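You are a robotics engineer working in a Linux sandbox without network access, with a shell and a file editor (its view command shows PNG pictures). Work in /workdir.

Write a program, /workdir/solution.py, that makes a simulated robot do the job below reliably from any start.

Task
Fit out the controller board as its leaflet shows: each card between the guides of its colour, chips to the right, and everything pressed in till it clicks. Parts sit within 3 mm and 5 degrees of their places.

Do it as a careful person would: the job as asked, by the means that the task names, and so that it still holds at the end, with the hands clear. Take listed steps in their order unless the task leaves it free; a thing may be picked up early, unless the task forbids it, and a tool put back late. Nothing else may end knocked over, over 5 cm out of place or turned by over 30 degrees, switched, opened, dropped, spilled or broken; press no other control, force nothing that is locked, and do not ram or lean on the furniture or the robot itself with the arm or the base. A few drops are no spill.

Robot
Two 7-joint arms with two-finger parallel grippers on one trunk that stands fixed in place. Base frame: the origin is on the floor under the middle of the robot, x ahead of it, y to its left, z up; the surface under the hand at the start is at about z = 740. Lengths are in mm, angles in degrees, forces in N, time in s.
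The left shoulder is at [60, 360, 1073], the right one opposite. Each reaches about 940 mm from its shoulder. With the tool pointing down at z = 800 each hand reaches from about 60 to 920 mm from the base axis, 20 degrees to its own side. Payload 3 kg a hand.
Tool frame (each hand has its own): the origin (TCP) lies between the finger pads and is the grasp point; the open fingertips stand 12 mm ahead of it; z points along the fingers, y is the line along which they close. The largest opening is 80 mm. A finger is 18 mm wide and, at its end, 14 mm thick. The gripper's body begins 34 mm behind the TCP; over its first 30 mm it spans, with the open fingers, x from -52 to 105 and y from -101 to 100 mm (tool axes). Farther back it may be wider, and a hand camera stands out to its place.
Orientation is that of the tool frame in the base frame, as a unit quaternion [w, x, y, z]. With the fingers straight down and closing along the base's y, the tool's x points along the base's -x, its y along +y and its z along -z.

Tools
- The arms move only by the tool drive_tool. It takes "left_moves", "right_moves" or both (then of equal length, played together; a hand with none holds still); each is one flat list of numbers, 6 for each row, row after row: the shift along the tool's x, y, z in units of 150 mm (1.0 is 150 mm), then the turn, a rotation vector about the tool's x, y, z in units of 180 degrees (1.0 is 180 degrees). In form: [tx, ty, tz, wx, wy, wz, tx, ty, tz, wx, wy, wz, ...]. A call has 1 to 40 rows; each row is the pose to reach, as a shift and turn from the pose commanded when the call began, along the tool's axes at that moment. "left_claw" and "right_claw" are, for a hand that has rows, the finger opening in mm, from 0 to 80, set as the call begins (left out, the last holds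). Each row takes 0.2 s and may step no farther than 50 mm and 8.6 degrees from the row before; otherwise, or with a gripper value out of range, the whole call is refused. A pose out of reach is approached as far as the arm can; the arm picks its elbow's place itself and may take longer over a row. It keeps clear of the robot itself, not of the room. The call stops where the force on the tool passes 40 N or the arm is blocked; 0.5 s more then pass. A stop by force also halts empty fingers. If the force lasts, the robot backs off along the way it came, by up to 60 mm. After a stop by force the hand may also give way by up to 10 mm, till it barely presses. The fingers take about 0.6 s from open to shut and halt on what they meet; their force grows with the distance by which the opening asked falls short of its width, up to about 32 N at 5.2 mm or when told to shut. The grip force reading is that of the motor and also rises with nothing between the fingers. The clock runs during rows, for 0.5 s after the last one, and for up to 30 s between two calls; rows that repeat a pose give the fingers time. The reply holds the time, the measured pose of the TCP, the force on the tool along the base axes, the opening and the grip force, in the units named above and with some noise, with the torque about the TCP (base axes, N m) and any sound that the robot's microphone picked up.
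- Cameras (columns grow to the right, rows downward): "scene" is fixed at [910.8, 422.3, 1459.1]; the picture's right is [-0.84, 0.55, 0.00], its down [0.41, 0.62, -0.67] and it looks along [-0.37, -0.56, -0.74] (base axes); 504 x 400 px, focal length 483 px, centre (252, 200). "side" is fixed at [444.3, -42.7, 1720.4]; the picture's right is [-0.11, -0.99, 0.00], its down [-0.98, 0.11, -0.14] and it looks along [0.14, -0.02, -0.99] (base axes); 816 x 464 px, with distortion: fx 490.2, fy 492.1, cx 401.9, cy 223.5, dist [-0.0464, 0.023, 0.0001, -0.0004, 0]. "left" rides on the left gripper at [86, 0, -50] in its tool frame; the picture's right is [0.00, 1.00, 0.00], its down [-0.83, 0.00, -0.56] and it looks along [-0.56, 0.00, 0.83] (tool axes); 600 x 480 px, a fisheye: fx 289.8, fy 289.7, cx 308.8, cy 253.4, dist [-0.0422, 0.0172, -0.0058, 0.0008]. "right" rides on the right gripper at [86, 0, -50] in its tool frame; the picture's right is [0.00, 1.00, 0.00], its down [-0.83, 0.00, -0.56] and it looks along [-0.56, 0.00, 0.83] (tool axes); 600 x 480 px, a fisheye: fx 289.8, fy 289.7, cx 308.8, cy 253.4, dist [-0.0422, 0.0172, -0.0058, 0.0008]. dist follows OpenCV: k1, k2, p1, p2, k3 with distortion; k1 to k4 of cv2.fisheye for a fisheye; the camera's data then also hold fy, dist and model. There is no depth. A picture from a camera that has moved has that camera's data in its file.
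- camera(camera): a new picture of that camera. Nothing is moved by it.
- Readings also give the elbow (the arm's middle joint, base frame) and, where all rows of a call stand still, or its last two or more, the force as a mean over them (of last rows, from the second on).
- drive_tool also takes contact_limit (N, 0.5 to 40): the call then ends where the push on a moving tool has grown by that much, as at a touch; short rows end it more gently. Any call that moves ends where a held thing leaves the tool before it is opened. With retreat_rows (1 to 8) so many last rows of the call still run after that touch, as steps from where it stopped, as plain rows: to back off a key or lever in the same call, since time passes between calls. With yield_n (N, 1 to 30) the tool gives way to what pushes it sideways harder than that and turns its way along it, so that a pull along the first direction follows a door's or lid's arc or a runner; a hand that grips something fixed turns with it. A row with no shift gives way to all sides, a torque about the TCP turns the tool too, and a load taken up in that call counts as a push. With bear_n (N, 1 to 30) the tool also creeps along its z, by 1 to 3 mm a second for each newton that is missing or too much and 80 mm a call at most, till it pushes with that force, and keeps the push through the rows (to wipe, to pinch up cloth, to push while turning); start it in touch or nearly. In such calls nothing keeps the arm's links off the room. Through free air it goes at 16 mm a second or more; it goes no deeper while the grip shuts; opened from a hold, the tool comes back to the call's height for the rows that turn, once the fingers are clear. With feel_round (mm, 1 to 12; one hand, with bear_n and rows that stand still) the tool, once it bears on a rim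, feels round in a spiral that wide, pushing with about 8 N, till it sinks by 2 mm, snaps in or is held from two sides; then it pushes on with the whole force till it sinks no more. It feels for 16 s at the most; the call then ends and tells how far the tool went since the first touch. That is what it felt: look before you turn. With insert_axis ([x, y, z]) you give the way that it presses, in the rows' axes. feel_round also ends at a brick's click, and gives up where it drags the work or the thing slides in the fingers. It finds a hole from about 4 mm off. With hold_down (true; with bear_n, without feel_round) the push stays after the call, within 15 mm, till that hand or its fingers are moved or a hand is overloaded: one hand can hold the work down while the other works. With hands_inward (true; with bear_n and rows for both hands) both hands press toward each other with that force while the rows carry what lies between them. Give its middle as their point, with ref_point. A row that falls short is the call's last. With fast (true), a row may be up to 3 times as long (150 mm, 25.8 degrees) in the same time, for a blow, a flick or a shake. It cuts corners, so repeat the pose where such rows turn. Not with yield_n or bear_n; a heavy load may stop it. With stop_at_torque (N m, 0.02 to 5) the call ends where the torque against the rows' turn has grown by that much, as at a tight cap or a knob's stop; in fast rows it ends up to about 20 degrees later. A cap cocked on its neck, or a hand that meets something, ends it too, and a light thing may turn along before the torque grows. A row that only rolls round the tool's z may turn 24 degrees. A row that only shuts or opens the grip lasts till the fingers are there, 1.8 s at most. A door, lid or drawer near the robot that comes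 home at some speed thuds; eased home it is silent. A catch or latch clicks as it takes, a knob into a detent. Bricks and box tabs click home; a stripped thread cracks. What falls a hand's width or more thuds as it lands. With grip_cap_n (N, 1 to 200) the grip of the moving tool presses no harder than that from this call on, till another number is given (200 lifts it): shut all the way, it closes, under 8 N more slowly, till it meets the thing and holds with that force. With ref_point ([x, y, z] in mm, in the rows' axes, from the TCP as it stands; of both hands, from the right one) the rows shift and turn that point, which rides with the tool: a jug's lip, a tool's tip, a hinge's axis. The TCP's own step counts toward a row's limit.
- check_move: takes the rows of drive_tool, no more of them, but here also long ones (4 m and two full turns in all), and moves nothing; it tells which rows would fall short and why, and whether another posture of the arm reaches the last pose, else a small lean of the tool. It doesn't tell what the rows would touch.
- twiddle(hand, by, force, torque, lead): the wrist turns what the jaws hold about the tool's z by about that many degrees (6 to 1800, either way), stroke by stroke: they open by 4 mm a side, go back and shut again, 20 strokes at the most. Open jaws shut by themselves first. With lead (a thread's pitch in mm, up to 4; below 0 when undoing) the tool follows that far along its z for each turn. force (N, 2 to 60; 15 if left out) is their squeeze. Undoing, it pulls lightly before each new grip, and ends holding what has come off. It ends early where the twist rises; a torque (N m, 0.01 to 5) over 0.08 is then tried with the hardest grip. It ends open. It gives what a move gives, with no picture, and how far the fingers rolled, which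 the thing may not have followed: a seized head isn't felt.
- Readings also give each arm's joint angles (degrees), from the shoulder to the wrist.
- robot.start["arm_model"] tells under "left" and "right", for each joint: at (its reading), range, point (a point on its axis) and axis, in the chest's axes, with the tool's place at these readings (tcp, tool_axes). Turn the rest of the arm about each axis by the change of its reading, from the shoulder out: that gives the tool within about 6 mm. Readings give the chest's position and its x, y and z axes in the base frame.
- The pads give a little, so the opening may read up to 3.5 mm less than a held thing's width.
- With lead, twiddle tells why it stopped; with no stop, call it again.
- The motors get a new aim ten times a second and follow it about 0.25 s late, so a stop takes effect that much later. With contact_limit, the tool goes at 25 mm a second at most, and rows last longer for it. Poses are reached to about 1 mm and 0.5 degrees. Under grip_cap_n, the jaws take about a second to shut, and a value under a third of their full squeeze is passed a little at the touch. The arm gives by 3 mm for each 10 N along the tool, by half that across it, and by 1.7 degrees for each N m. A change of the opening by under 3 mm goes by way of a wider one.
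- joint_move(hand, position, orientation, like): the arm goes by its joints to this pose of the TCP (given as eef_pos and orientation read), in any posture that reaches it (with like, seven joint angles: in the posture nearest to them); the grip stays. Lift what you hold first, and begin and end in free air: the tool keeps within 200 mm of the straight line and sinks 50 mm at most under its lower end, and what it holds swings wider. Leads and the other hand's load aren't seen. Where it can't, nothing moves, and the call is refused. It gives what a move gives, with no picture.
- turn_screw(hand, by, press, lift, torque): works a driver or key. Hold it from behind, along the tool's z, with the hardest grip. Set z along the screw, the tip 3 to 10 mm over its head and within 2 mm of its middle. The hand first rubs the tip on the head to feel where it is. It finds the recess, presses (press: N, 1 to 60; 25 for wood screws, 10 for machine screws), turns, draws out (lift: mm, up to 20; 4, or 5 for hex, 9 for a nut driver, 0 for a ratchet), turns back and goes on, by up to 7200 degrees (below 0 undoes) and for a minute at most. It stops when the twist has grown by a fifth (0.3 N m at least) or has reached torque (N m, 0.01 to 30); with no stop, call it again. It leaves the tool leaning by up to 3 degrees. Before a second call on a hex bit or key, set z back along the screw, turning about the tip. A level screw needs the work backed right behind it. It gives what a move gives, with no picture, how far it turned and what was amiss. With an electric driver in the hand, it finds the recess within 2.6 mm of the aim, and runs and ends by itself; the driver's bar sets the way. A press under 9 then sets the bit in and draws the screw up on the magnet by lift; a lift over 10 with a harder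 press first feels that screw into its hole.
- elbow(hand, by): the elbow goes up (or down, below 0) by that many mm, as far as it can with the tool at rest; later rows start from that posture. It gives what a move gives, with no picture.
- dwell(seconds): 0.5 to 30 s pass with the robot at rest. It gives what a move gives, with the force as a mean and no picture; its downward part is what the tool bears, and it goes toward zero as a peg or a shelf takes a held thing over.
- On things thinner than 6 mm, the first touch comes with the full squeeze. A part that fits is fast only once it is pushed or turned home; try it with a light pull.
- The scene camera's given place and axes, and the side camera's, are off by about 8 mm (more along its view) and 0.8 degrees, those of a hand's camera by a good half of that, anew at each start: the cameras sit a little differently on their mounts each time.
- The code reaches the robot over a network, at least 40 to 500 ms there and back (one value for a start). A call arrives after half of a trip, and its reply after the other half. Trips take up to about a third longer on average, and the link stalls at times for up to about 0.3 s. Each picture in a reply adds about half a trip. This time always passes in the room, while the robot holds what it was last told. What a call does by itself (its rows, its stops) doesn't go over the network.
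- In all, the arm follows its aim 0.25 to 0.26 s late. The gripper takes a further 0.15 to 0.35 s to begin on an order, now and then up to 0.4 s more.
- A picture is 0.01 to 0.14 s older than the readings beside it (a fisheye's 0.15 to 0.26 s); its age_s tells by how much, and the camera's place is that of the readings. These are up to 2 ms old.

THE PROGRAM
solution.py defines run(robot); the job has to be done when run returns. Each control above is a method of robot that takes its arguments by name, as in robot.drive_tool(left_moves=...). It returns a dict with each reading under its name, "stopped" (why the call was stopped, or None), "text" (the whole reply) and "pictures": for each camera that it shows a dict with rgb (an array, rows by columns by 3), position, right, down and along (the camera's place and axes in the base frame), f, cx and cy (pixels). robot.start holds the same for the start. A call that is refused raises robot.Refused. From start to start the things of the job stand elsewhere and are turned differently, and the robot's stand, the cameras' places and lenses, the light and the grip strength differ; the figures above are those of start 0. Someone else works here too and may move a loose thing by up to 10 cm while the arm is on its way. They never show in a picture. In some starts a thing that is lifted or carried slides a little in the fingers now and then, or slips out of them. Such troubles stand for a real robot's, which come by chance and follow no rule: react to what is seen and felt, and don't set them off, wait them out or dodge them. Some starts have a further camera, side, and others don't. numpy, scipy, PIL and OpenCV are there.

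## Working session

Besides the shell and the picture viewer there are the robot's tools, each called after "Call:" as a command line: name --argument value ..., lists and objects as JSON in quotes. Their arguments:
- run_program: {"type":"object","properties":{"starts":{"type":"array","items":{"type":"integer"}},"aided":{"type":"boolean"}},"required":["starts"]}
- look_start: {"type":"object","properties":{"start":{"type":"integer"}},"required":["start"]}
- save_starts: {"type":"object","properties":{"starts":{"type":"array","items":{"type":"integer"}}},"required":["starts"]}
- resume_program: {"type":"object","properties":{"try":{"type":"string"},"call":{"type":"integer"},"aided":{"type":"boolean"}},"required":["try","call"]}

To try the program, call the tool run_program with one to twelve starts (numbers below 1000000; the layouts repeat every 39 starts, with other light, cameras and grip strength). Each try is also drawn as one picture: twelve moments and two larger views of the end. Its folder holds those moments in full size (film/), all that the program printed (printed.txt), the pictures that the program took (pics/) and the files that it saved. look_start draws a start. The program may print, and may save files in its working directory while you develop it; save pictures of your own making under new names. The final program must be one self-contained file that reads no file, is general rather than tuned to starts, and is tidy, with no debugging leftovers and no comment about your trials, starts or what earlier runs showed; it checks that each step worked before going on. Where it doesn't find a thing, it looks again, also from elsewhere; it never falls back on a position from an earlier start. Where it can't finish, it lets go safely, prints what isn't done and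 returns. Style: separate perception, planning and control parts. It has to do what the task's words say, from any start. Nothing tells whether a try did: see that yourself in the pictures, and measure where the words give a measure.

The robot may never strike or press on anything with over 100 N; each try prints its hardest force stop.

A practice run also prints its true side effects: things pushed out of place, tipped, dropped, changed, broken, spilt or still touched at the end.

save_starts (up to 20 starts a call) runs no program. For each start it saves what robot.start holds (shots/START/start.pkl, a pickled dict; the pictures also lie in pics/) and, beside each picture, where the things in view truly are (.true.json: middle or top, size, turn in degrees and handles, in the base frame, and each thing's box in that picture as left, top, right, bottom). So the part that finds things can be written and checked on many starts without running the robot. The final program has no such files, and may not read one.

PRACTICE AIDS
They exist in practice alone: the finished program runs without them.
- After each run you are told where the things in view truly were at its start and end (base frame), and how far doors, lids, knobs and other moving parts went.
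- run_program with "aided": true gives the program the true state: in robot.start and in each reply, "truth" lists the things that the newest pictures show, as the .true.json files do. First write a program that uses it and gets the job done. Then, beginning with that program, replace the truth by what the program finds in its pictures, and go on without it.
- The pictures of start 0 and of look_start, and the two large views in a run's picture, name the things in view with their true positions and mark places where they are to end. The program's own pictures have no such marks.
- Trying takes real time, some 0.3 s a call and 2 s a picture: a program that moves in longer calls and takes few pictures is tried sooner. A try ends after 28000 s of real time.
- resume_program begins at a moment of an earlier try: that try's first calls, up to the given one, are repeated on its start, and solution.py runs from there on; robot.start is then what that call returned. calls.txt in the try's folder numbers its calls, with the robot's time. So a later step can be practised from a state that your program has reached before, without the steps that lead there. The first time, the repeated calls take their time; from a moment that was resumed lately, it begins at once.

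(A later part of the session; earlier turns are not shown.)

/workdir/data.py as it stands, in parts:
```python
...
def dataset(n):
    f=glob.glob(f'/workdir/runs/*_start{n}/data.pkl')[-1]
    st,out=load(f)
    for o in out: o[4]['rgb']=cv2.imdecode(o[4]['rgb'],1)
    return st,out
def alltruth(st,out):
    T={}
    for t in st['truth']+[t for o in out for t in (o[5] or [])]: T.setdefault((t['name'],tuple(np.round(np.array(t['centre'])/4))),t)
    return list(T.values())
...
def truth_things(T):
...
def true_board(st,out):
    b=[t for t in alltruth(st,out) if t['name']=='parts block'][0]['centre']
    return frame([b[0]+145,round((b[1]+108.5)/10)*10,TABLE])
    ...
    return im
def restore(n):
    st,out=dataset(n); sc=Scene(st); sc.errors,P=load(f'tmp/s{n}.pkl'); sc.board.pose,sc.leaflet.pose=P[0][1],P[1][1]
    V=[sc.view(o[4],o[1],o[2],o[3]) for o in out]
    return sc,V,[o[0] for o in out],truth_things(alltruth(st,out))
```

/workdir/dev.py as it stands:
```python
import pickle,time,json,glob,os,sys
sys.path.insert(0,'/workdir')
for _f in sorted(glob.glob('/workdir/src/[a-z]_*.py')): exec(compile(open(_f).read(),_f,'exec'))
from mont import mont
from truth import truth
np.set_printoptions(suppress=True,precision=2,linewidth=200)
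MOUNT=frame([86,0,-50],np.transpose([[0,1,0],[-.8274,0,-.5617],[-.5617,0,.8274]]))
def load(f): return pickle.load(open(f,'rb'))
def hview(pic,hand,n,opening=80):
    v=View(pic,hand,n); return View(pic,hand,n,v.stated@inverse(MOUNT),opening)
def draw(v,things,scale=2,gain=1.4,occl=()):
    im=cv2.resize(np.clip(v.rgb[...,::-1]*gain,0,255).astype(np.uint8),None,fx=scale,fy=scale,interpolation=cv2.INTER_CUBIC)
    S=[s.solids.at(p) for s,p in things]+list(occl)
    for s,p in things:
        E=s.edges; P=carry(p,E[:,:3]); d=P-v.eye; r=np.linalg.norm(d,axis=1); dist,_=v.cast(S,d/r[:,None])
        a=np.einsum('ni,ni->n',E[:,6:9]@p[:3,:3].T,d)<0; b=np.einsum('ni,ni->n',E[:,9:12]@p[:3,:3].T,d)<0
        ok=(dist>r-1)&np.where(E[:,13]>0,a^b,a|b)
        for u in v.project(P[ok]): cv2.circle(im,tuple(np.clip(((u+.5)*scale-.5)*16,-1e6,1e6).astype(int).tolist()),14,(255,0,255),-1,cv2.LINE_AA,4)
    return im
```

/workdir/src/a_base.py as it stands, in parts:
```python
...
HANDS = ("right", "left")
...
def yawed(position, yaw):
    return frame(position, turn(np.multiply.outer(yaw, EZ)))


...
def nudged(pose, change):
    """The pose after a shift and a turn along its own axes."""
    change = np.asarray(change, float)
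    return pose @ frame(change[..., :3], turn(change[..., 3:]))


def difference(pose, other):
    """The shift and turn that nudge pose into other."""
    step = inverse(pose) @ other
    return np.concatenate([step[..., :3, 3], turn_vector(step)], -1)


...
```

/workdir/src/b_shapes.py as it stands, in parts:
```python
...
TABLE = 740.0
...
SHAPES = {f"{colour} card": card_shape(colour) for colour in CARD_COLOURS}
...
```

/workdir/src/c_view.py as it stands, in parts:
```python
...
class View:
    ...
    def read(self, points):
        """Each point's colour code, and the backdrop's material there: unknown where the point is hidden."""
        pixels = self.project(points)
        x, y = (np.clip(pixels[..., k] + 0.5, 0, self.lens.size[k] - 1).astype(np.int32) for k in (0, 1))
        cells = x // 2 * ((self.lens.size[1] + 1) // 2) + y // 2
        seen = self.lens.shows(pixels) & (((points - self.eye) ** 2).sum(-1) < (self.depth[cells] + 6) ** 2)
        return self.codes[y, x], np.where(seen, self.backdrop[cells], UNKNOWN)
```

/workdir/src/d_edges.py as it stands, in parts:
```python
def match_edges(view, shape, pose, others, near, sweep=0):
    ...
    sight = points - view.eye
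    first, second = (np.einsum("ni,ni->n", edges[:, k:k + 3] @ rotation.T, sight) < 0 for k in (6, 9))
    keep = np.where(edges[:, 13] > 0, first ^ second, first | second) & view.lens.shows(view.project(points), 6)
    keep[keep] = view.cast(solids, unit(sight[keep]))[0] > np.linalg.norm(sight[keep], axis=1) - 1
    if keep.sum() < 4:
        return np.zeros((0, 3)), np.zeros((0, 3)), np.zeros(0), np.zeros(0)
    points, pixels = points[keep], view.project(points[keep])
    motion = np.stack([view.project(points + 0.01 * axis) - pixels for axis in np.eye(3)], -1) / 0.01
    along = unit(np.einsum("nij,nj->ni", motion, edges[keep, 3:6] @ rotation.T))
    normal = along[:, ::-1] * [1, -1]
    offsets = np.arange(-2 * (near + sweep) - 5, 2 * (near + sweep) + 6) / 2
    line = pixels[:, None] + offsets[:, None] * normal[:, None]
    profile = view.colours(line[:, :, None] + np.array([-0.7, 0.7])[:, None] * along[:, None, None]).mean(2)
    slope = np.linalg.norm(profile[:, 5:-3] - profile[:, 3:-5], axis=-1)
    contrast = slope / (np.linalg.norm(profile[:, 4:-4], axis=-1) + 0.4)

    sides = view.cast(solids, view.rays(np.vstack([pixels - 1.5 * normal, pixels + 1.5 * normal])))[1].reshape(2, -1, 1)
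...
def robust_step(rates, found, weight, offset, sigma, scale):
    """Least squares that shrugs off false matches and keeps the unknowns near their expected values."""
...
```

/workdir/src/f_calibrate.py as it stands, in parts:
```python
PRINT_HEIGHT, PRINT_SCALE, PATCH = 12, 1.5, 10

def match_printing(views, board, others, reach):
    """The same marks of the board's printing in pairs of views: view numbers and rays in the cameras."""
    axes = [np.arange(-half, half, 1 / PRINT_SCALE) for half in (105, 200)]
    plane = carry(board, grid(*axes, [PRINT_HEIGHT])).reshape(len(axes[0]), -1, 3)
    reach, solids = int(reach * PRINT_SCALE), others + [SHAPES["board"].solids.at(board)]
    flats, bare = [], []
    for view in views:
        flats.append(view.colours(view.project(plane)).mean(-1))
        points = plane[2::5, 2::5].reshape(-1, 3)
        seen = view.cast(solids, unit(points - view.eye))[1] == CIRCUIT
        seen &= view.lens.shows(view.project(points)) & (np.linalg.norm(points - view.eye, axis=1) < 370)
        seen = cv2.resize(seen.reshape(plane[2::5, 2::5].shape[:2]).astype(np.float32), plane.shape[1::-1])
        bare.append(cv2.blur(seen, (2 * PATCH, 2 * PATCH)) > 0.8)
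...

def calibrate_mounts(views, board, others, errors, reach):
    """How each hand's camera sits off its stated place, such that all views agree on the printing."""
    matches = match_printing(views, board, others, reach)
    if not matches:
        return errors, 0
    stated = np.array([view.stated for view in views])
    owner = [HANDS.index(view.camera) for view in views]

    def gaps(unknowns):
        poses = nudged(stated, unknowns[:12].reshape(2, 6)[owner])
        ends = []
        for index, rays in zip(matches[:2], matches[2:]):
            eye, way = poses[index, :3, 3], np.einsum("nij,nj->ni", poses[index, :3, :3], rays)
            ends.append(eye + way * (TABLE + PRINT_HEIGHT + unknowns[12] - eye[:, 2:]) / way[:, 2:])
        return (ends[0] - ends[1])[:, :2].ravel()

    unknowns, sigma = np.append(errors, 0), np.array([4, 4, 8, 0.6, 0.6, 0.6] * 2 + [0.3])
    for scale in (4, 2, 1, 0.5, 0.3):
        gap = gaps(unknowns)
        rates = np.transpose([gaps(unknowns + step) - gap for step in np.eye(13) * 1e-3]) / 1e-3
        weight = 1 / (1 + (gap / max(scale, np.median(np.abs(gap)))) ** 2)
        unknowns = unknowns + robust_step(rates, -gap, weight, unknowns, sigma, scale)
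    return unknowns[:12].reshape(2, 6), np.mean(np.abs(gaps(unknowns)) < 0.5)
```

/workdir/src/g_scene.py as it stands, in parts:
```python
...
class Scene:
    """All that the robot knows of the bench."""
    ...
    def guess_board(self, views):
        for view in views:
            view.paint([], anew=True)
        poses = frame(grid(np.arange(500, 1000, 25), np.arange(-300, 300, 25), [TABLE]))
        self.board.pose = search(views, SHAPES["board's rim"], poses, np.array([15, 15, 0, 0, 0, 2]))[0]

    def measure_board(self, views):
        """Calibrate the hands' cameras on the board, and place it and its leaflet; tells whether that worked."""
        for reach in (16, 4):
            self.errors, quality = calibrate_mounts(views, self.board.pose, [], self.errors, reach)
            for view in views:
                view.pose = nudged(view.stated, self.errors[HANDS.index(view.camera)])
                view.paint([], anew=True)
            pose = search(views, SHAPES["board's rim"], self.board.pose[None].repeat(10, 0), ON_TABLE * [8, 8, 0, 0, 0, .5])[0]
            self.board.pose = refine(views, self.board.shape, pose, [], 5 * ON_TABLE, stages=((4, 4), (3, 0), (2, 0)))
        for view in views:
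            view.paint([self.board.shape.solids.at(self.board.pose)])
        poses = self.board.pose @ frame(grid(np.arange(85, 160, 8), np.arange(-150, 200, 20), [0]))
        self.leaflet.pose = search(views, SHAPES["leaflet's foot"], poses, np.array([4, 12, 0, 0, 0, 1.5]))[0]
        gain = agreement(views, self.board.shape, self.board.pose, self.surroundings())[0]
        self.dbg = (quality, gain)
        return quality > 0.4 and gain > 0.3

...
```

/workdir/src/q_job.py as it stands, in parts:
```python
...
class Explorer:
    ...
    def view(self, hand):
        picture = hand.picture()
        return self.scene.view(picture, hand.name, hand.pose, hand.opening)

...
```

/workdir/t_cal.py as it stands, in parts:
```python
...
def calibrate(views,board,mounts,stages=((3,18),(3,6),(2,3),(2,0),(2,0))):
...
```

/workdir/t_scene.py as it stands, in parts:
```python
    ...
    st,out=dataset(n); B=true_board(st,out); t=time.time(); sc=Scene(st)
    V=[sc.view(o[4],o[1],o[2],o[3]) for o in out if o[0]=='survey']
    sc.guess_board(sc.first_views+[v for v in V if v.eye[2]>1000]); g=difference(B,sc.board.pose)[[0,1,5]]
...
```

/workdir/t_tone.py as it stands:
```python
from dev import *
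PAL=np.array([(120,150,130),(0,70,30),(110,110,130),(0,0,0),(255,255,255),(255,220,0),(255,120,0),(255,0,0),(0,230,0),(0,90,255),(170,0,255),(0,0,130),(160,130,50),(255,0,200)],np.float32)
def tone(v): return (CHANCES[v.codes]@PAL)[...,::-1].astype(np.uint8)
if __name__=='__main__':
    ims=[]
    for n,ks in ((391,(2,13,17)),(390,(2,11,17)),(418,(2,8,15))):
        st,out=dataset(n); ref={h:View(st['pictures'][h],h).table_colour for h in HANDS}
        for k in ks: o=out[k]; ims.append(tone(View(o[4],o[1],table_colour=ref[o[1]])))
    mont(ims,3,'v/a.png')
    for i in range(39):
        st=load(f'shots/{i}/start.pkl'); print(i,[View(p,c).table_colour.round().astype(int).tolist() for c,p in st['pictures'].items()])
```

Call:
run_program --starts '[432,433,434,436,437,440,441,444,450,451,455,456]' --aided true

```text
start 432: the program ran to its end; ended at 93 s after 69 calls; force stops 0; side effects: none; picture: runs/013_start432/film.png
truly, at the start (base frame, mm): white circuit card middle [560.0, 77.0, 787.0], turned -96.0 degrees; red circuit card middle [552.0, 4.0, 787.0], turned -96.0 degrees; yellow circuit card middle [567.0, 147.0, 787.0], turned -96.0 degrees; green circuit card middle [556.0, 40.0, 787.0], turned -96.0 degrees; blue circuit card middle [564.0, 111.0, 787.0], turned -96.0 degrees; relay middle [773.0, -211.0, 750.0], turned -22.0 degrees; blade fuse middle [855.0, -265.0, 744.0], turned -83.0 degrees; relay middle [507.0, -291.0, 762.0], turned 150.0 degrees; blade fuse middle [702.0, -265.0, 744.0], turned -179.0 degrees; green loop plug middle [387.0, -134.0, 759.0], turned 67.0 degrees; orange loop plug middle [811.0, -332.0, 759.0], turned 80.0 degrees; capacitor middle [459.0, -82.0, 763.0], turned 109.0 degrees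; memory cell middle [763.0, -286.0, 757.0], turned -98.0 degrees; card stand middle [560.0, 79.0, 753.0], turned -96.0 degrees; controller leaflet middle [939.0, -10.0, 873.0], turned -90.0 degrees; parts block middle [575.0, -119.0, 747.0], turned -90.0 degrees
truly, at the end (base frame, mm): white circuit card middle [560.0, 77.0, 787.0], turned -96.0 degrees; red circuit card middle [552.0, 4.0, 787.0], turned -96.0 degrees; yellow circuit card middle [567.0, 147.0, 787.0], turned -96.0 degrees; green circuit card middle [556.0, 40.0, 787.0], turned -96.0 degrees; blue circuit card middle [564.0, 111.0, 787.0], turned -96.0 degrees; relay middle [773.0, -211.0, 750.0], turned -22.0 degrees; blade fuse middle [855.0, -265.0, 744.0], turned -83.0 degrees; relay middle [507.0, -291.0, 762.0], turned 150.0 degrees; blade fuse middle [702.0, -265.0, 744.0], turned -179.0 degrees; green loop plug middle [387.0, -134.0, 759.0], turned 67.0 degrees; orange loop plug middle [811.0, -332.0, 759.0], turned 80.0 degrees; capacitor middle [459.0, -82.0, 763.0], turned 109.0 degrees; memory cell middle [763.0, -286.0, 757.0], turned -98.0 degrees; parts block middle [575.0, -119.0, 747.0], turned -90.0 degrees; controller leaflet middle [939.0, -10.0, 873.0], turned -90.0 degrees; stop button middle [665.0, 520.0, 752.0], turned -90.0 degrees

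start 433: the program ran to its end; ended at 78 s after 57 calls; force stops 0; side effects: none; picture: runs/013_start433/film.png
truly, at the start (base frame, mm): white circuit card middle [575.0, 113.0, 787.0], turned -90.0 degrees; red circuit card middle [575.0, 40.0, 787.0], turned -90.0 degrees; yellow circuit card middle [575.0, 184.0, 787.0], turned -90.0 degrees; green circuit card middle [575.0, 76.0, 787.0], turned -90.0 degrees; blue circuit card middle [575.0, 148.0, 787.0], turned -90.0 degrees; relay middle [626.0, -362.0, 762.0], turned -157.0 degrees; blade fuse middle [462.0, 159.0, 744.0], turned 89.0 degrees; relay middle [749.0, -339.0, 762.0], turned -87.0 degrees; blade fuse middle [468.0, 25.0, 744.0], turned 77.0 degrees; green loop plug middle [929.0, -228.0, 759.0], turned 12.0 degrees; orange loop plug middle [508.0, -269.0, 759.0], turned -150.0 degrees; capacitor middle [489.0, -32.0, 763.0], turned 75.0 degrees; memory cell middle [429.0, -92.0, 757.0], turned 79.0 degrees; card stand middle [575.0, 115.0, 753.0], turned -90.0 degrees; parts block middle [575.0, -118.0, 747.0], turned -90.0 degrees
truly, at the end (base frame, mm): white circuit card middle [575.0, 113.0, 787.0], turned -90.0 degrees; red circuit card middle [575.0, 40.0, 787.0], turned -90.0 degrees; yellow circuit card middle [575.0, 184.0, 787.0], turned -90.0 degrees; green circuit card middle [575.0, 76.0, 787.0], turned -90.0 degrees; blue circuit card middle [575.0, 148.0, 787.0], turned -90.0 degrees; relay middle [626.0, -362.0, 762.0], turned -157.0 degrees; blade fuse middle [462.0, 159.0, 744.0], turned 89.0 degrees; relay middle [749.0, -339.0, 762.0], turned -87.0 degrees; blade fuse middle [468.0, 25.0, 744.0], turned 77.0 degrees; green loop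 plug middle [929.0, -228.0, 759.0], turned 12.0 degrees; orange loop plug middle [508.0, -269.0, 759.0], turned -150.0 degrees; capacitor middle [489.0, -32.0, 763.0], turned 75.0 degrees; memory cell middle [429.0, -92.0, 757.0], turned 79.0 degrees; parts block middle [575.0, -118.0, 747.0], turned -90.0 degrees; force sensor middle [585.0, 525.0, 752.0], turned -90.0 degrees; stop button middle [665.0, 520.0, 752.0], turned -90.0 degrees

start 434: the program ran to its end; ended at 88 s after 66 calls; force stops 0; side effects: none; picture: runs/013_start434/film.png
truly, at the start (base frame, mm): white circuit card middle [575.0, 63.0, 787.0], turned -90.0 degrees; red circuit card middle [575.0, -10.0, 787.0], turned -90.0 degrees; yellow circuit card middle [575.0, 134.0, 787.0], turned -90.0 degrees; green circuit card middle [575.0, 26.0, 787.0], turned -90.0 degrees; blue circuit card middle [575.0, 98.0, 787.0], turned -90.0 degrees; relay middle [637.0, 275.0, 762.0], turned -71.0 degrees; blade fuse middle [667.0, -249.0, 747.0], turned 91.0 degrees; relay middle [466.0, -281.0, 762.0], turned -49.0 degrees; blade fuse middle [500.0, -183.0, 744.0], turned -85.0 degrees; green loop plug middle [635.0, -432.0, 759.0], turned 134.0 degrees; orange loop plug middle [455.0, -87.0, 759.0], turned 54.0 degrees; capacitor middle [787.0, -311.0, 763.0], turned 142.0 degrees; memory cell middle [589.0, -404.0, 757.0], turned 79.0 degrees; card stand middle [575.0, 65.0, 753.0], turned -90.0 degrees; parts block middle [575.0, -168.0, 747.0], turned -90.0 degrees
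truly, at the end (base frame, mm): white circuit card middle [575.0, 63.0, 787.0], turned -90.0 degrees; red circuit card middle [575.0, -10.0, 787.0], turned -90.0 degrees; yellow circuit card middle [575.0, 134.0, 787.0], turned -90.0 degrees; green circuit card middle [575.0, 26.0, 787.0], turned -90.0 degrees; blue circuit card middle [575.0, 98.0, 787.0], turned -90.0 degrees; relay middle [637.0, 275.0, 762.0], turned -71.0 degrees; blade fuse middle [667.0, -249.0, 747.0], turned 91.0 degrees; relay middle [466.0, -281.0, 762.0], turned -49.0 degrees; blade fuse middle [500.0, -183.0, 744.0], turned -85.0 degrees; green loop plug middle [635.0, -432.0, 759.0], turned 134.0 degrees; orange loop plug middle [455.0, -87.0, 759.0], turned 54.0 degrees; capacitor middle [787.0, -311.0, 763.0], turned 142.0 degrees; memory cell middle [589.0, -404.0, 757.0], turned 79.0 degrees; parts block middle [575.0, -168.0, 747.0], turned -90.0 degrees; stop button middle [665.0, 470.0, 752.0], turned -90.0 degrees

start 436: the program ran to its end; ended at 103 s after 63 calls; force stops 0; side effects: none; picture: runs/013_start436/film.png
truly, at the start (base frame, mm): white circuit card middle [563.0, 169.0, 787.0], turned -106.0 degrees; red circuit card middle [542.0, 98.0, 787.0], turned -106.0 degrees; yellow circuit card middle [582.0, 237.0, 787.0], turned -106.0 degrees; green circuit card middle [552.0, 133.0, 787.0], turned -106.0 degrees; blue circuit card middle [572.0, 202.0, 787.0], turned -106.0 degrees; relay middle [468.0, -127.0, 762.0], turned 73.0 degrees; blade fuse middle [462.0, 21.0, 744.0], turned 112.0 degrees; relay middle [809.0, -304.0, 762.0], turned 140.0 degrees; blade fuse middle [744.0, -210.0, 746.0], turned 90.0 degrees;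 green loop plug middle [723.0, -265.0, 759.0], turned 90.0 degrees; orange loop plug middle [649.0, -333.0, 759.0], turned 75.0 degrees; capacitor middle [586.0, -247.0, 763.0], turned -33.0 degrees; memory cell middle [688.0, -247.0, 757.0], turned 165.0 degrees; card stand middle [563.0, 171.0, 753.0], turned -106.0 degrees; parts block middle [575.0, -119.0, 747.0], turned -90.0 degrees
truly, at the end (base frame, mm): white circuit card middle [563.0, 169.0, 787.0], turned -106.0 degrees; red circuit card middle [542.0, 98.0, 787.0], turned -106.0 degrees; yellow circuit card middle [582.0, 237.0, 787.0], turned -106.0 degrees; green circuit card middle [552.0, 133.0, 787.0], turned -106.0 degrees; blue circuit card middle [572.0, 202.0, 787.0], turned -106.0 degrees; relay middle [468.0, -127.0, 762.0], turned 73.0 degrees; blade fuse middle [462.0, 21.0, 744.0], turned 112.0 degrees; relay middle [809.0, -304.0, 762.0], turned 140.0 degrees; blade fuse middle [744.0, -210.0, 746.0], turned 90.0 degrees; green loop plug middle [723.0, -265.0, 759.0], turned 90.0 degrees; orange loop plug middle [649.0, -333.0, 759.0], turned 75.0 degrees; capacitor middle [586.0, -247.0, 763.0], turned -33.0 degrees; memory cell middle [688.0, -247.0, 757.0], turned 165.0 degrees; parts block middle [575.0, -119.0, 747.0], turned -90.0 degrees; force sensor middle [585.0, 525.0, 752.0], turned -90.0 degrees; controller leaflet middle [935.0, 14.0, 873.0], turned -92.0 degrees

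start 437: the program ran to its end; ended at 81 s after 63 calls; force stops 0; side effects: none; picture: runs/013_start437/film.png
truly, at the start (base frame, mm): white circuit card middle [576.0, 80.0, 787.0], turned -83.0 degrees; red circuit card middle [585.0, 6.0, 787.0], turned -83.0 degrees; yellow circuit card middle [568.0, 149.0, 787.0], turned -83.0 degrees; green circuit card middle [581.0, 42.0, 787.0], turned -83.0 degrees; blue circuit card middle [572.0, 114.0, 787.0], turned -83.0 degrees; relay middle [843.0, -318.0, 762.0], turned 172.0 degrees; blade fuse middle [840.0, -233.0, 758.0], turned 127.0 degrees; relay middle [659.0, -296.0, 762.0], turned -177.0 degrees; blade fuse middle [561.0, -98.0, 744.0], turned 144.0 degrees; green loop plug middle [460.0, -154.0, 759.0], turned 84.0 degrees; orange loop plug middle [500.0, -96.0, 759.0], turned -115.0 degrees; capacitor middle [780.0, -302.0, 763.0], turned 141.0 degrees; memory cell middle [595.0, -298.0, 757.0], turned -64.0 degrees; parts block middle [625.0, -168.0, 747.0], turned -90.0 degrees; card stand middle [576.0, 81.0, 753.0], turned -83.0 degrees
truly, at the end (base frame, mm): white circuit card middle [576.0, 80.0, 787.0], turned -83.0 degrees; red circuit card middle [585.0, 6.0, 787.0], turned -83.0 degrees; yellow circuit card middle [568.0, 149.0, 787.0], turned -83.0 degrees; green circuit card middle [581.0, 42.0, 787.0], turned -83.0 degrees; blue circuit card middle [572.0, 114.0, 787.0], turned -83.0 degrees; relay middle [843.0, -318.0, 762.0], turned 172.0 degrees; blade fuse middle [840.0, -233.0, 758.0], turned 127.0 degrees; relay middle [659.0, -296.0, 762.0], turned -177.0 degrees; blade fuse middle [561.0, -98.0, 744.0], turned 144.0 degrees; green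 loop plug middle [460.0, -154.0, 759.0], turned 84.0 degrees; orange loop plug middle [500.0, -96.0, 759.0], turned -115.0 degrees; capacitor middle [780.0, -302.0, 763.0], turned 141.0 degrees; memory cell middle [595.0, -298.0, 757.0], turned -64.0 degrees; parts block middle [625.0, -168.0, 747.0], turned -90.0 degrees; force sensor middle [635.0, 475.0, 752.0], turned -90.0 degrees; card stand middle [576.0, 81.0, 753.0], turned -83.0 degrees

start 440: the program ran to its end; ended at 89 s after 57 calls; force stops 0; side effects: none; picture: runs/013_start440/film.png
truly, at the start (base frame, mm): white circuit card middle [556.0, 146.0, 787.0], turned -89.0 degrees; red circuit card middle [557.0, 73.0, 787.0], turned -89.0 degrees; yellow circuit card middle [554.0, 217.0, 787.0], turned -89.0 degrees; green circuit card middle [556.0, 109.0, 787.0], turned -89.0 degrees; blue circuit card middle [555.0, 181.0, 787.0], turned -89.0 degrees; relay middle [517.0, -71.0, 762.0], turned -149.0 degrees; blade fuse middle [589.0, -247.0, 744.0], turned 101.0 degrees; relay middle [718.0, 270.0, 762.0], turned 177.0 degrees; blade fuse middle [625.0, 3.0, 747.0], turned 0.0 degrees; green loop plug middle [480.0, -138.0, 759.0], turned 174.0 degrees; orange loop plug middle [544.0, 15.0, 759.0], turned 85.0 degrees; capacitor middle [648.0, -270.0, 763.0], turned 40.0 degrees; memory cell middle [490.0, -247.0, 757.0], turned -7.0 degrees; parts block middle [575.0, -118.0, 747.0], turned -90.0 degrees; card stand middle [556.0, 148.0, 753.0], turned -89.0 degrees
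truly, at the end (base frame, mm): white circuit card middle [556.0, 146.0, 787.0], turned -89.0 degrees; red circuit card middle [557.0, 73.0, 787.0], turned -89.0 degrees; yellow circuit card middle [554.0, 217.0, 787.0], turned -89.0 degrees; green circuit card middle [556.0, 109.0, 787.0], turned -89.0 degrees; blue circuit card middle [555.0, 181.0, 787.0], turned -89.0 degrees; relay middle [517.0, -71.0, 762.0], turned -149.0 degrees; blade fuse middle [589.0, -247.0, 744.0], turned 101.0 degrees; relay middle [718.0, 270.0, 762.0], turned 177.0 degrees; blade fuse middle [625.0, 3.0, 747.0], turned 0.0 degrees; green loop plug middle [480.0, -138.0, 759.0], turned 174.0 degrees; orange loop plug middle [544.0, 15.0, 759.0], turned 85.0 degrees; capacitor middle [648.0, -270.0, 763.0], turned 40.0 degrees; memory cell middle [490.0, -247.0, 757.0], turned -7.0 degrees; parts block middle [575.0, -118.0, 747.0], turned -90.0 degrees; stop button middle [665.0, 520.0, 752.0], turned -90.0 degrees; card stand middle [556.0, 148.0, 753.0], turned -89.0 degrees

start 441: the program ran to its end; ended at 97 s after 63 calls; force stops 0; side effects: none; picture: runs/013_start441/film.png
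truly, at the start (base frame, mm): white circuit card middle [528.0, 132.0, 787.0], turned -97.0 degrees; red circuit card middle [519.0, 59.0, 787.0], turned -97.0 degrees; yellow circuit card middle [536.0, 202.0, 787.0], turned -97.0 degrees; green circuit card middle [523.0, 95.0, 787.0], turned -97.0 degrees; blue circuit card middle [532.0, 167.0, 787.0], turned -97.0 degrees; relay middle [460.0, 10.0, 762.0], turned -103.0 degrees; blade fuse middle [688.0, -190.0, 749.0], turned 90.0 degrees; relay middle [446.0, -225.0, 762.0], turned -59.0 degrees; blade fuse middle [636.0, -22.0, 750.0], turned 8.0 degrees; green loop plug middle [718.0, -308.0, 759.0], turned 9.0 degrees; orange loop plug middle [595.0, -229.0, 759.0], turned -129.0 degrees; capacitor middle [764.0, -372.0, 763.0], turned 68.0 degrees; memory cell middle [571.0, -269.0, 757.0], turned 94.0 degrees; card stand middle [528.0, 134.0, 753.0], turned -97.0 degrees; controller leaflet middle [932.0, -25.0, 873.0], turned -93.0 degrees; parts block middle [575.0, -118.0, 747.0], turned -90.0 degrees
truly, at the end (base frame, mm): white circuit card middle [528.0, 132.0, 787.0], turned -97.0 degrees; red circuit card middle [519.0, 59.0, 787.0], turned -97.0 degrees; yellow circuit card middle [536.0, 202.0, 787.0], turned -97.0 degrees; green circuit card middle [523.0, 95.0, 787.0], turned -97.0 degrees; blue circuit card middle [532.0, 167.0, 787.0], turned -97.0 degrees; relay middle [460.0, 10.0, 762.0], turned -103.0 degrees; blade fuse middle [688.0, -190.0, 749.0], turned 90.0 degrees; relay middle [446.0, -225.0, 762.0], turned -59.0 degrees; blade fuse middle [636.0, -22.0, 750.0], turned 8.0 degrees; green loop plug middle [718.0, -308.0, 759.0], turned 9.0 degrees; orange loop plug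 middle [595.0, -229.0, 759.0], turned -129.0 degrees; capacitor middle [764.0, -372.0, 763.0], turned 68.0 degrees; memory cell middle [571.0, -269.0, 757.0], turned 94.0 degrees; parts block middle [575.0, -118.0, 747.0], turned -90.0 degrees; stop button middle [665.0, 520.0, 752.0], turned -90.0 degrees; card stand middle [528.0, 134.0, 753.0], turned -97.0 degrees

start 444: the program ran to its end; ended at 105 s after 70 calls; force stops 0; side effects: none; picture: runs/013_start444/film.png
truly, at the start (base frame, mm): white circuit card middle [625.0, 63.0, 787.0], turned -90.0 degrees; red circuit card middle [625.0, -10.0, 787.0], turned -90.0 degrees; yellow circuit card middle [625.0, 134.0, 787.0], turned -90.0 degrees; green circuit card middle [625.0, 26.0, 787.0], turned -90.0 degrees; blue circuit card middle [625.0, 98.0, 787.0], turned -90.0 degrees; relay middle [839.0, -274.0, 750.0], turned 95.0 degrees; blade fuse middle [599.0, -66.0, 744.0], turned 68.0 degrees; relay middle [526.0, -99.0, 762.0], turned -99.0 degrees; blade fuse middle [659.0, -290.0, 744.0], turned 117.0 degrees; green loop plug middle [551.0, -426.0, 759.0], turned 93.0 degrees; orange loop plug middle [719.0, -404.0, 759.0], turned 150.0 degrees; capacitor middle [806.0, -316.0, 763.0], turned 132.0 degrees; memory cell middle [647.0, -359.0, 757.0], turned 48.0 degrees; parts block middle [625.0, -168.0, 747.0], turned -90.0 degrees; card stand middle [625.0, 65.0, 753.0], turned -90.0 degrees
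truly, at the end (base frame, mm): white circuit card middle [625.0, 63.0, 787.0], turned -90.0 degrees; red circuit card middle [625.0, -10.0, 787.0], turned -90.0 degrees; yellow circuit card middle [625.0, 134.0, 787.0], turned -90.0 degrees; green circuit card middle [625.0, 26.0, 787.0], turned -90.0 degrees; blue circuit card middle [625.0, 98.0, 787.0], turned -90.0 degrees; relay middle [839.0, -274.0, 750.0], turned 95.0 degrees; blade fuse middle [599.0, -66.0, 744.0], turned 68.0 degrees; relay middle [526.0, -99.0, 762.0], turned -99.0 degrees; blade fuse middle [659.0, -290.0, 744.0], turned 117.0 degrees; green loop plug middle [551.0, -426.0, 759.0], turned 93.0 degrees; orange loop plug middle [719.0, -404.0, 759.0], turned 150.0 degrees; capacitor middle [806.0, -316.0, 763.0], turned 132.0 degrees; memory cell middle [647.0, -359.0, 757.0], turned 48.0 degrees; parts block middle [625.0, -168.0, 747.0], turned -90.0 degrees; force sensor middle [635.0, 475.0, 752.0], turned -90.0 degrees; stop button middle [715.0, 470.0, 752.0], turned -90.0 degrees

start 450: the program ran to its end; ended at 88 s after 66 calls; force stops 0; side effects: none; picture: runs/013_start450/film.png
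truly, at the start (base frame, mm): white circuit card middle [554.0, 36.0, 787.0], turned -90.0 degrees; red circuit card middle [554.0, -37.0, 787.0], turned -90.0 degrees; yellow circuit card middle [553.0, 107.0, 787.0], turned -90.0 degrees; green circuit card middle [554.0, -1.0, 787.0], turned -90.0 degrees; blue circuit card middle [554.0, 71.0, 787.0], turned -90.0 degrees; relay middle [632.0, -346.0, 762.0], turned 169.0 degrees; blade fuse middle [567.0, -106.0, 744.0], turned -158.0 degrees; relay middle [746.0, -383.0, 762.0], turned -123.0 degrees; blade fuse middle [616.0, -98.0, 745.0], turned 23.0 degrees; green loop plug middle [883.0, -398.0, 759.0], turned 9.0 degrees; orange loop plug middle [534.0, -341.0, 759.0], turned 167.0 degrees; capacitor middle [707.0, -483.0, 763.0], turned -170.0 degrees; memory cell middle [474.0, -150.0, 757.0], turned 115.0 degrees; parts block middle [575.0, -218.0, 747.0], turned -90.0 degrees; card stand middle [554.0, 38.0, 753.0], turned -90.0 degrees; force sensor middle [585.0, 425.0, 752.0], turned -90.0 degrees
truly, at the end (base frame, mm): white circuit card middle [554.0, 36.0, 787.0], turned -90.0 degrees; red circuit card middle [554.0, -37.0, 787.0], turned -90.0 degrees; yellow circuit card middle [553.0, 107.0, 787.0], turned -90.0 degrees; green circuit card middle [554.0, -1.0, 787.0], turned -90.0 degrees; blue circuit card middle [554.0, 71.0, 787.0], turned -90.0 degrees; relay middle [632.0, -346.0, 762.0], turned 169.0 degrees; blade fuse middle [567.0, -106.0, 744.0], turned -158.0 degrees; relay middle [746.0, -383.0, 762.0], turned -123.0 degrees; blade fuse middle [616.0, -98.0, 745.0], turned 23.0 degrees; green loop plug middle [883.0, -398.0, 759.0], turned 9.0 degrees; orange loop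 plug middle [534.0, -341.0, 759.0], turned 167.0 degrees; capacitor middle [707.0, -483.0, 763.0], turned -170.0 degrees; memory cell middle [474.0, -150.0, 757.0], turned 115.0 degrees; parts block middle [575.0, -218.0, 747.0], turned -90.0 degrees; controller leaflet middle [927.0, -126.0, 873.0], turned -87.0 degrees

start 451: the program ran to its end; ended at 95 s after 70 calls; force stops 0; side effects: none; picture: runs/013_start451/film.png
truly, at the start (base frame, mm): white circuit card middle [675.0, 123.0, 787.0], turned -88.0 degrees; red circuit card middle [678.0, 50.0, 787.0], turned -88.0 degrees; yellow circuit card middle [673.0, 194.0, 787.0], turned -88.0 degrees; green circuit card middle [677.0, 86.0, 787.0], turned -88.0 degrees; blue circuit card middle [674.0, 158.0, 787.0], turned -88.0 degrees; relay middle [702.0, -392.0, 762.0], turned 40.0 degrees; blade fuse middle [694.0, -272.0, 744.0], turned -25.0 degrees; relay middle [549.0, 60.0, 762.0], turned -139.0 degrees; blade fuse middle [721.0, -141.0, 746.0], turned 180.0 degrees; green loop plug middle [744.0, -214.0, 759.0], turned 158.0 degrees; orange loop plug middle [907.0, -245.0, 759.0], turned 11.0 degrees; capacitor middle [808.0, -348.0, 763.0], turned 94.0 degrees; memory cell middle [698.0, -6.0, 757.0], turned -56.0 degrees; card stand middle [675.0, 125.0, 753.0], turned -88.0 degrees; parts block middle [675.0, -119.0, 747.0], turned -90.0 degrees
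truly, at the end (base frame, mm): white circuit card middle [675.0, 123.0, 787.0], turned -88.0 degrees; red circuit card middle [678.0, 50.0, 787.0], turned -88.0 degrees; yellow circuit card middle [673.0, 194.0, 787.0], turned -88.0 degrees; green circuit card middle [677.0, 86.0, 787.0], turned -88.0 degrees; blue circuit card middle [674.0, 158.0, 787.0], turned -88.0 degrees; relay middle [702.0, -392.0, 762.0], turned 40.0 degrees; blade fuse middle [694.0, -272.0, 744.0], turned -25.0 degrees; relay middle [549.0, 60.0, 762.0], turned -139.0 degrees; blade fuse middle [721.0, -141.0, 746.0], turned 180.0 degrees; green loop plug middle [744.0, -214.0, 759.0], turned 158.0 degrees; orange loop plug middle [907.0, -245.0, 759.0], turned 11.0 degrees; capacitor middle [808.0, -348.0, 763.0], turned 94.0 degrees; memory cell middle [698.0, -6.0, 757.0], turned -56.0 degrees; parts block middle [675.0, -119.0, 747.0], turned -90.0 degrees; card stand middle [675.0, 125.0, 753.0], turned -88.0 degrees; controller leaflet middle [1035.0, 40.0, 873.0], turned -86.0 degrees

start 455: the program ran to its end; ended at 82 s after 57 calls; force stops 0; side effects: none; picture: runs/013_start455/film.png
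truly, at the start (base frame, mm): white circuit card middle [544.0, 146.0, 787.0], turned -112.0 degrees; red circuit card middle [517.0, 78.0, 787.0], turned -112.0 degrees; yellow circuit card middle [571.0, 211.0, 787.0], turned -112.0 degrees; green circuit card middle [530.0, 111.0, 787.0], turned -112.0 degrees; blue circuit card middle [557.0, 178.0, 787.0], turned -112.0 degrees; relay middle [712.0, -263.0, 762.0], turned 54.0 degrees; blade fuse middle [680.0, -200.0, 747.0], turned 90.0 degrees; relay middle [755.0, -333.0, 762.0], turned -148.0 degrees; blade fuse middle [522.0, -319.0, 744.0], turned 98.0 degrees; green loop plug middle [514.0, -230.0, 759.0], turned 133.0 degrees; orange loop plug middle [480.0, -124.0, 759.0], turned 138.0 degrees; capacitor middle [767.0, -269.0, 763.0], turned -43.0 degrees; memory cell middle [626.0, -120.0, 757.0], turned 76.0 degrees; card stand middle [545.0, 148.0, 753.0], turned -112.0 degrees; parts block middle [575.0, -118.0, 747.0], turned -90.0 degrees; force sensor middle [585.0, 525.0, 752.0], turned -90.0 degrees
truly, at the end (base frame, mm): white circuit card middle [544.0, 146.0, 787.0], turned -112.0 degrees; red circuit card middle [517.0, 78.0, 787.0], turned -112.0 degrees; yellow circuit card middle [571.0, 211.0, 787.0], turned -112.0 degrees; green circuit card middle [530.0, 111.0, 787.0], turned -112.0 degrees; blue circuit card middle [557.0, 178.0, 787.0], turned -112.0 degrees; relay middle [712.0, -263.0, 762.0], turned 54.0 degrees; blade fuse middle [680.0, -200.0, 747.0], turned 90.0 degrees; relay middle [755.0, -333.0, 762.0], turned -148.0 degrees; blade fuse middle [522.0, -319.0, 744.0], turned 98.0 degrees; green loop plug middle [514.0, -230.0, 759.0], turned 133.0 degrees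; orange loop plug middle [480.0, -124.0, 759.0], turned 138.0 degrees; capacitor middle [767.0, -269.0, 763.0], turned -43.0 degrees; memory cell middle [626.0, -120.0, 757.0], turned 76.0 degrees; parts block middle [575.0, -118.0, 747.0], turned -90.0 degrees; controller leaflet middle [936.0, -7.0, 873.0], turned -92.0 degrees; card stand middle [545.0, 148.0, 753.0], turned -112.0 degrees

start 456: the program ran to its end; ended at 99 s after 66 calls; force stops 0; side effects: none; picture: runs/013_start456/film.png
truly, at the start (base frame, mm): white circuit card middle [605.0, 90.0, 787.0], turned -90.0 degrees; red circuit card middle [605.0, 16.0, 787.0], turned -90.0 degrees; yellow circuit card middle [606.0, 160.0, 787.0], turned -90.0 degrees; green circuit card middle [605.0, 52.0, 787.0], turned -90.0 degrees; blue circuit card middle [606.0, 124.0, 787.0], turned -90.0 degrees; relay middle [578.0, -201.0, 762.0], turned 77.0 degrees; blade fuse middle [704.0, -244.0, 744.0], turned 87.0 degrees; relay middle [699.0, 32.0, 762.0], turned 86.0 degrees; blade fuse middle [843.0, -255.0, 744.0], turned -73.0 degrees; green loop plug middle [772.0, -225.0, 759.0], turned 61.0 degrees; orange loop plug middle [860.0, -318.0, 759.0], turned 153.0 degrees; capacitor middle [938.0, -310.0, 763.0], turned 17.0 degrees; memory cell middle [598.0, -50.0, 757.0], turned -24.0 degrees; card stand middle [605.0, 92.0, 753.0], turned -90.0 degrees; parts block middle [675.0, -118.0, 747.0], turned -90.0 degrees
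truly, at the end (base frame, mm): white circuit card middle [605.0, 90.0, 787.0], turned -90.0 degrees; red circuit card middle [605.0, 16.0, 787.0], turned -90.0 degrees; yellow circuit card middle [606.0, 160.0, 787.0], turned -90.0 degrees; green circuit card middle [605.0, 52.0, 787.0], turned -90.0 degrees; blue circuit card middle [606.0, 124.0, 787.0], turned -90.0 degrees; relay middle [578.0, -201.0, 762.0], turned 77.0 degrees; blade fuse middle [704.0, -244.0, 744.0], turned 87.0 degrees; relay middle [699.0, 32.0, 762.0], turned 86.0 degrees; blade fuse middle [843.0, -255.0, 744.0], turned -73.0 degrees; green loop plug middle [772.0, -225.0, 759.0], turned 61.0 degrees; orange loop plug middle [860.0, -318.0, 759.0], turned 153.0 degrees; capacitor middle [938.0, -310.0, 763.0], turned 17.0 degrees; memory cell middle [598.0, -50.0, 757.0], turned -24.0 degrees; controller leaflet middle [1036.0, 10.0, 873.0], turned -87.0 degrees; parts block middle [675.0, -118.0, 747.0], turned -90.0 degrees; force sensor middle [685.0, 525.0, 752.0], turned -90.0 degrees
```

```bash
cd /workdir; sed -i "s/^def mkviews.*//; s/out if o\[0\]=='survey'\]/out if o[0]=='survey']/" data.py; cat > t_wob.py <<'EOF'
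from data import *
from scipy.optimize import least_squares
for n in (432,433,434,436,437,440,441,444,450,451,455,456):
    st,out=dataset(n); sc=Scene(st); B=true_board(st,out); S=[sc.view(o[4],o[1],o[2],o[3]) for o in out if o[0]=='survey']; e=np.zeros((2,6))
    for reach in (16,4):
        e,q=calibrate_mounts(S,B,[],e,reach)
        for v in S: v.pose=nudged(v.stated,e[HANDS.index(v.camera)])
    M=match_printing(S,B,[],4)
    stated=np.array([v.stated for v in S]); owner=[HANDS.index(v.camera) for v in S]
    def gaps(u):
        poses=nudged(stated,u[:12].reshape(2,6)[owner]+u[13:].reshape(-1,6)); E=[]
        for i,r in zip(M[:2],M[2:]):
            eye,way=poses[i,:3,3],np.einsum('nij,nj->ni',poses[i,:3,:3],r); E.append(eye+way*(752+u[12]-eye[:,2:])/way[:,2:])
        return (E[0]-E[1])[:,:2].ravel()
    sig=np.r_[[6,6,6,.6,.6,.6]*2,.3,[.15,.15,.15,.04,.04,.04]*len(S)]; u0=np.r_[e.ravel(),0,np.zeros(6*len(S))]
    r=least_squares(lambda u:np.r_[gaps(u),u/sig*.3],u0,loss='soft_l1',f_scale=.3)
    print(n,len(M[0]),round(q,2),np.median(abs(gaps(u0))).round(2),np.median(abs(gaps(r.x))).round(2),r.x[:13]-u0[:13],r.x[13:].reshape(-1,6).std(0))
EOF
python t_wob.py
```

```text
432 1280 0.83 0.17 0.06 [-0.04 -0.62  0.33 -0.15  0.03 -0.04 -0.21  0.33 -0.8   0.06  0.05 -0.1   0.04] [0.18 0.12 0.15 0.03 0.03 0.02]
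433 1465 0.85 0.18 0.08 [ 0.35  0.05 -0.15  0.   -0.07  0.06  0.15 -0.06  0.54 -0.01 -0.01 -0.06  0.09] [0.06 0.11 0.12 0.03 0.06 0.02]
434 1337 0.91 0.12 0.06 [ 0.36  0.28 -0.29  0.06 -0.07  0.03  0.14 -0.    0.57 -0.02 -0.04 -0.01  0.19] [0.05 0.14 0.14 0.01 0.03 0.02]
436 1202 0.85 0.16 0.07 [ 0.55 -0.29  0.29 -0.08 -0.1   0.08  0.24  0.22 -0.11  0.03 -0.05 -0.08  0.18] [0.14 0.09 0.1  0.03 0.02 0.02]
437 1413 0.86 0.16 0.08 [ 0.14  0.07 -0.03 -0.02 -0.03  0.08 -0.07  0.38  0.14  0.07  0.02 -0.08  0.11] [0.06 0.12 0.13 0.03 0.03 0.04]
440 1297 0.89 0.22 0.06 [ 0.37  0.2   0.17  0.01 -0.09  0.01 -0.01  1.05 -0.55  0.21  0.   -0.08  0.  ] [0.09 0.09 0.08 0.05 0.03 0.02]
441 1417 0.92 0.13 0.06 [ 0.24  0.02 -0.4   0.02 -0.05 -0.06  0.02  0.25  0.03  0.04  0.    0.02  0.19] [0.08 0.09 0.14 0.02 0.02 0.02]
444 1364 0.87 0.19 0.06 [ 0.62 -0.02  0.32 -0.03 -0.14  0.08  0.36  0.07 -0.06 -0.01 -0.06 -0.04 -0.04] [0.19 0.07 0.14 0.04 0.05 0.04]
450 1354 0.81 0.21 0.07 [ 0.01 -0.05 -0.42 -0.01  0.01  0.01  0.32  0.04  0.    0.   -0.08 -0.01  0.17] [0.15 0.08 0.11 0.02 0.03 0.02]
451 1402 0.91 0.23 0.05 [ 0.21  0.09 -0.06 -0.   -0.06 -0.05  0.11  1.36 -1.1   0.29 -0.03 -0.05 -0.06] [0.09 0.08 0.09 0.03 0.03 0.02]
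455 1177 0.86 0.18 0.06 [ 0.53  0.32  0.11  0.06 -0.13 -0.07 -0.35  0.95 -0.58  0.22  0.1  -0.03  0.07] [0.18 0.12 0.09 0.02 0.02 0.02]
456 1326 0.9 0.17 0.06 [ 0.15 -0.04  0.   -0.01 -0.04  0.06 -0.03  0.47  0.16  0.11  0.02 -0.    0.18] [0.09 0.07 0.15 0.03 0.02 0.02]
```

```bash
cd /workdir; python - <<'EOF'
s=open('src/f_calibrate.py').read()
a=s.index('def calibrate_mounts')
s=s[:a]+'''def calibrate(views, board, reach):
    """Correct the views' poses such that all agree on the printing.

    Returns how each hand's camera sits off its stated place, and the share of marks that agree.
    """
    matches = match_printing(views, board, reach)
    if not matches:
        return np.zeros((2, 6)), 0
    stated = np.array([view.stated for view in views])
    owner = [HANDS.index(view.camera) for view in views]

    def corrected(unknowns):
        changes = unknowns.reshape(-1, 6)
        return nudged(stated, changes[owner] + changes[2:])

    def gaps(unknowns):
        poses, ends = corrected(unknowns), []
        for index, rays in zip(matches[:2], matches[2:]):
            eye, way = poses[index, :3, 3], np.einsum("nij,nj->ni", poses[index, :3, :3], rays)
            ends.append(eye + way * (TABLE + PRINT_HEIGHT - eye[:, 2:]) / way[:, 2:])
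        return (ends[0] - ends[1])[:, :2].ravel()

    sigma = np.array([4, 4, 8, 0.6, 0.6, 0.6] * 2 + [0.15, 0.15, 0.15, 0.04, 0.04, 0.04] * len(views))
    unknowns = np.zeros(len(sigma))
    for scale in (8, 3, 1, 0.5, 0.3):
        gap = gaps(unknowns)
        rates = np.transpose([gaps(unknowns + step) - gap for step in np.eye(len(sigma)) * 1e-3]) / 1e-3
        unknowns += robust_step(rates, -gap, 2 / scale / (1 + (gap / scale) ** 2), unknowns, sigma, scale)
    for view, pose in zip(views, corrected(unknowns)):
        view.pose = pose
    return unknowns[:12].reshape(2, 6), np.mean(np.abs(gaps(unknowns)) < 0.5)
'''
s=s.replace('def match_printing(views, board, others, reach):','def match_printing(views, board, reach):').replace('int(reach * PRINT_SCALE), others + [SHAPES','int(reach * PRINT_SCALE), [SHAPES')
open('src/f_calibrate.py','w').write(s)
s=open('src/g_scene.py').read()
s=s.replace('''calibrate_mounts(views, self.board.pose, [], self.errors, reach)
            for view in views:
                view.pose = nudged(view.stated, self.errors[HANDS.index(view.camera)])
''','''calibrate(views, self.board.pose, reach)
            for view in views:
''')
open('src/g_scene.py','w').write(s)
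EOF
cat > t_board.py <<'EOF'
from data import *
for n in map(int,sys.argv[1:]):
    st,out=dataset(n); B=true_board(st,out); t=time.time(); sc=Scene(st)
    V=[sc.view(o[4],o[1],o[2],o[3]) for o in out]; S=[v for v,o in zip(V,out) if o[0]=='survey']
    sc.guess_board(sc.first_views+S[:4]); g=difference(B,sc.board.pose)[[0,1,5]]
    ok=sc.measure_board(S); t1=time.time()
    L=[t for t in alltruth(st,out) if t['name']=='controller leaflet'][0]
    for v in V[len(S):]: v.pose=nudged(v.stated,sc.errors[HANDS.index(v.camera)])
    print(n,ok,np.array(sc.dbg),g,difference(B,sc.board.pose)[[0,1,5]],'leaf',difference(yawed(L['centre'],L['yaw']+90),sc.leaflet.pose)[[0,1,5]],round(t1-t,1),flush=True)
    pickle.dump((sc.errors,sc.board.pose,sc.leaflet.pose,[v.pose for v in V]),open(f'tmp/s{n}.pkl','wb'))
EOF
python - <<'EOF'
s=open('/workdir/data.py').read()
s=s[:s.index('def restore')]+'''def restore(n):
    st,out=dataset(n); sc=Scene(st); sc.errors,sc.board.pose,sc.leaflet.pose,P=load(f'/workdir/tmp/s{n}.pkl')
    V=[sc.view(o[4],o[1],o[2],o[3]) for o in out]
    for v,p in zip(V,P): v.pose=p
    return sc,V,[o[0] for o in out],truth_things(alltruth(st,out))
N13=(432,433,434,436,437,440,441,444,450,451,455,456)
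'''
open('/workdir/data.py','w').write(s)
EOF
cat > par.sh <<'EOF'
#!/bin/bash
# par.sh script args... : split args over two processes
export OMP_NUM_THREADS=1 OPENBLAS_NUM_THREADS=1; s=$1; shift; a=("$@"); h=$(( (${#a[@]}+1)/2 ))
python $s "${a[@]:0:$h}" > tmp/o1 2>&1 & python $s "${a[@]:$h}" > tmp/o2 2>&1; wait; cat tmp/o1 tmp/o2
EOF
chmod +x par.sh; echo 432 433 434 436 437 440 441 444 450 451 455 456 > N13; ./par.sh t_board.py $(cat N13)
```

```text
432 True [0.97 0.61] [-2.27 -1.39 -0.01] [0.54 0.71 0.11] leaf [-95.     3.87  -1.28] 6.8
433 True [0.94 0.59] [-2.11  1.42  0.36] [-0.68  0.02  0.09] leaf [-97.59   2.58  -1.13] 6.8
434 True [0.97 0.6 ] [ 0.84  2.59 -1.26] [-0.29 -0.41 -0.05] leaf [-95.91   0.24  -1.08] 6.7
436 True [0.95 0.55] [-2.11  9.29 -0.71] [-0.49  0.31  0.15] leaf [-96.52   1.55  -1.12] 6.6
437 True [0.94 0.56] [ 0.78  5.76 -0.62] [-0.64  0.22  0.1 ] leaf [-95.3    0.8   -0.86] 6.7
440 True [0.97 0.56] [ 0.48  0.7  -1.11] [-0.07  0.77  0.15] leaf [-96.24   2.33  -1.48] 6.7
441 True [0.96 0.58] [1.98 2.82 0.24] [ 0.39 -0.12 -0.08] leaf [-95.59   0.28  -1.31] 6.9
444 True [0.97 0.6 ] [-6.58  9.74  0.64] [-0.08  0.62  0.19] leaf [-95.7    2.31  -0.73] 6.7
450 True [0.97 0.62] [ 8.99  1.58 -1.84] [-0.39 -0.06 -0.04] leaf [-96.11   0.03  -1.15] 6.5
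451 True [0.98 0.63] [2.78 8.89 0.28] [0.23 0.79 0.13] leaf [-95.38   3.3   -1.62] 6.4
455 True [0.96 0.63] [-4.39  4.71 -0.56] [0.54 0.83 0.03] leaf [-94.34   1.84  -0.72] 6.6
456 True [0.97 0.61] [-2.85  2.49  1.18] [-0.85 -0.12  0.06] leaf [-98.08   1.06  -0.98] 6.6
```

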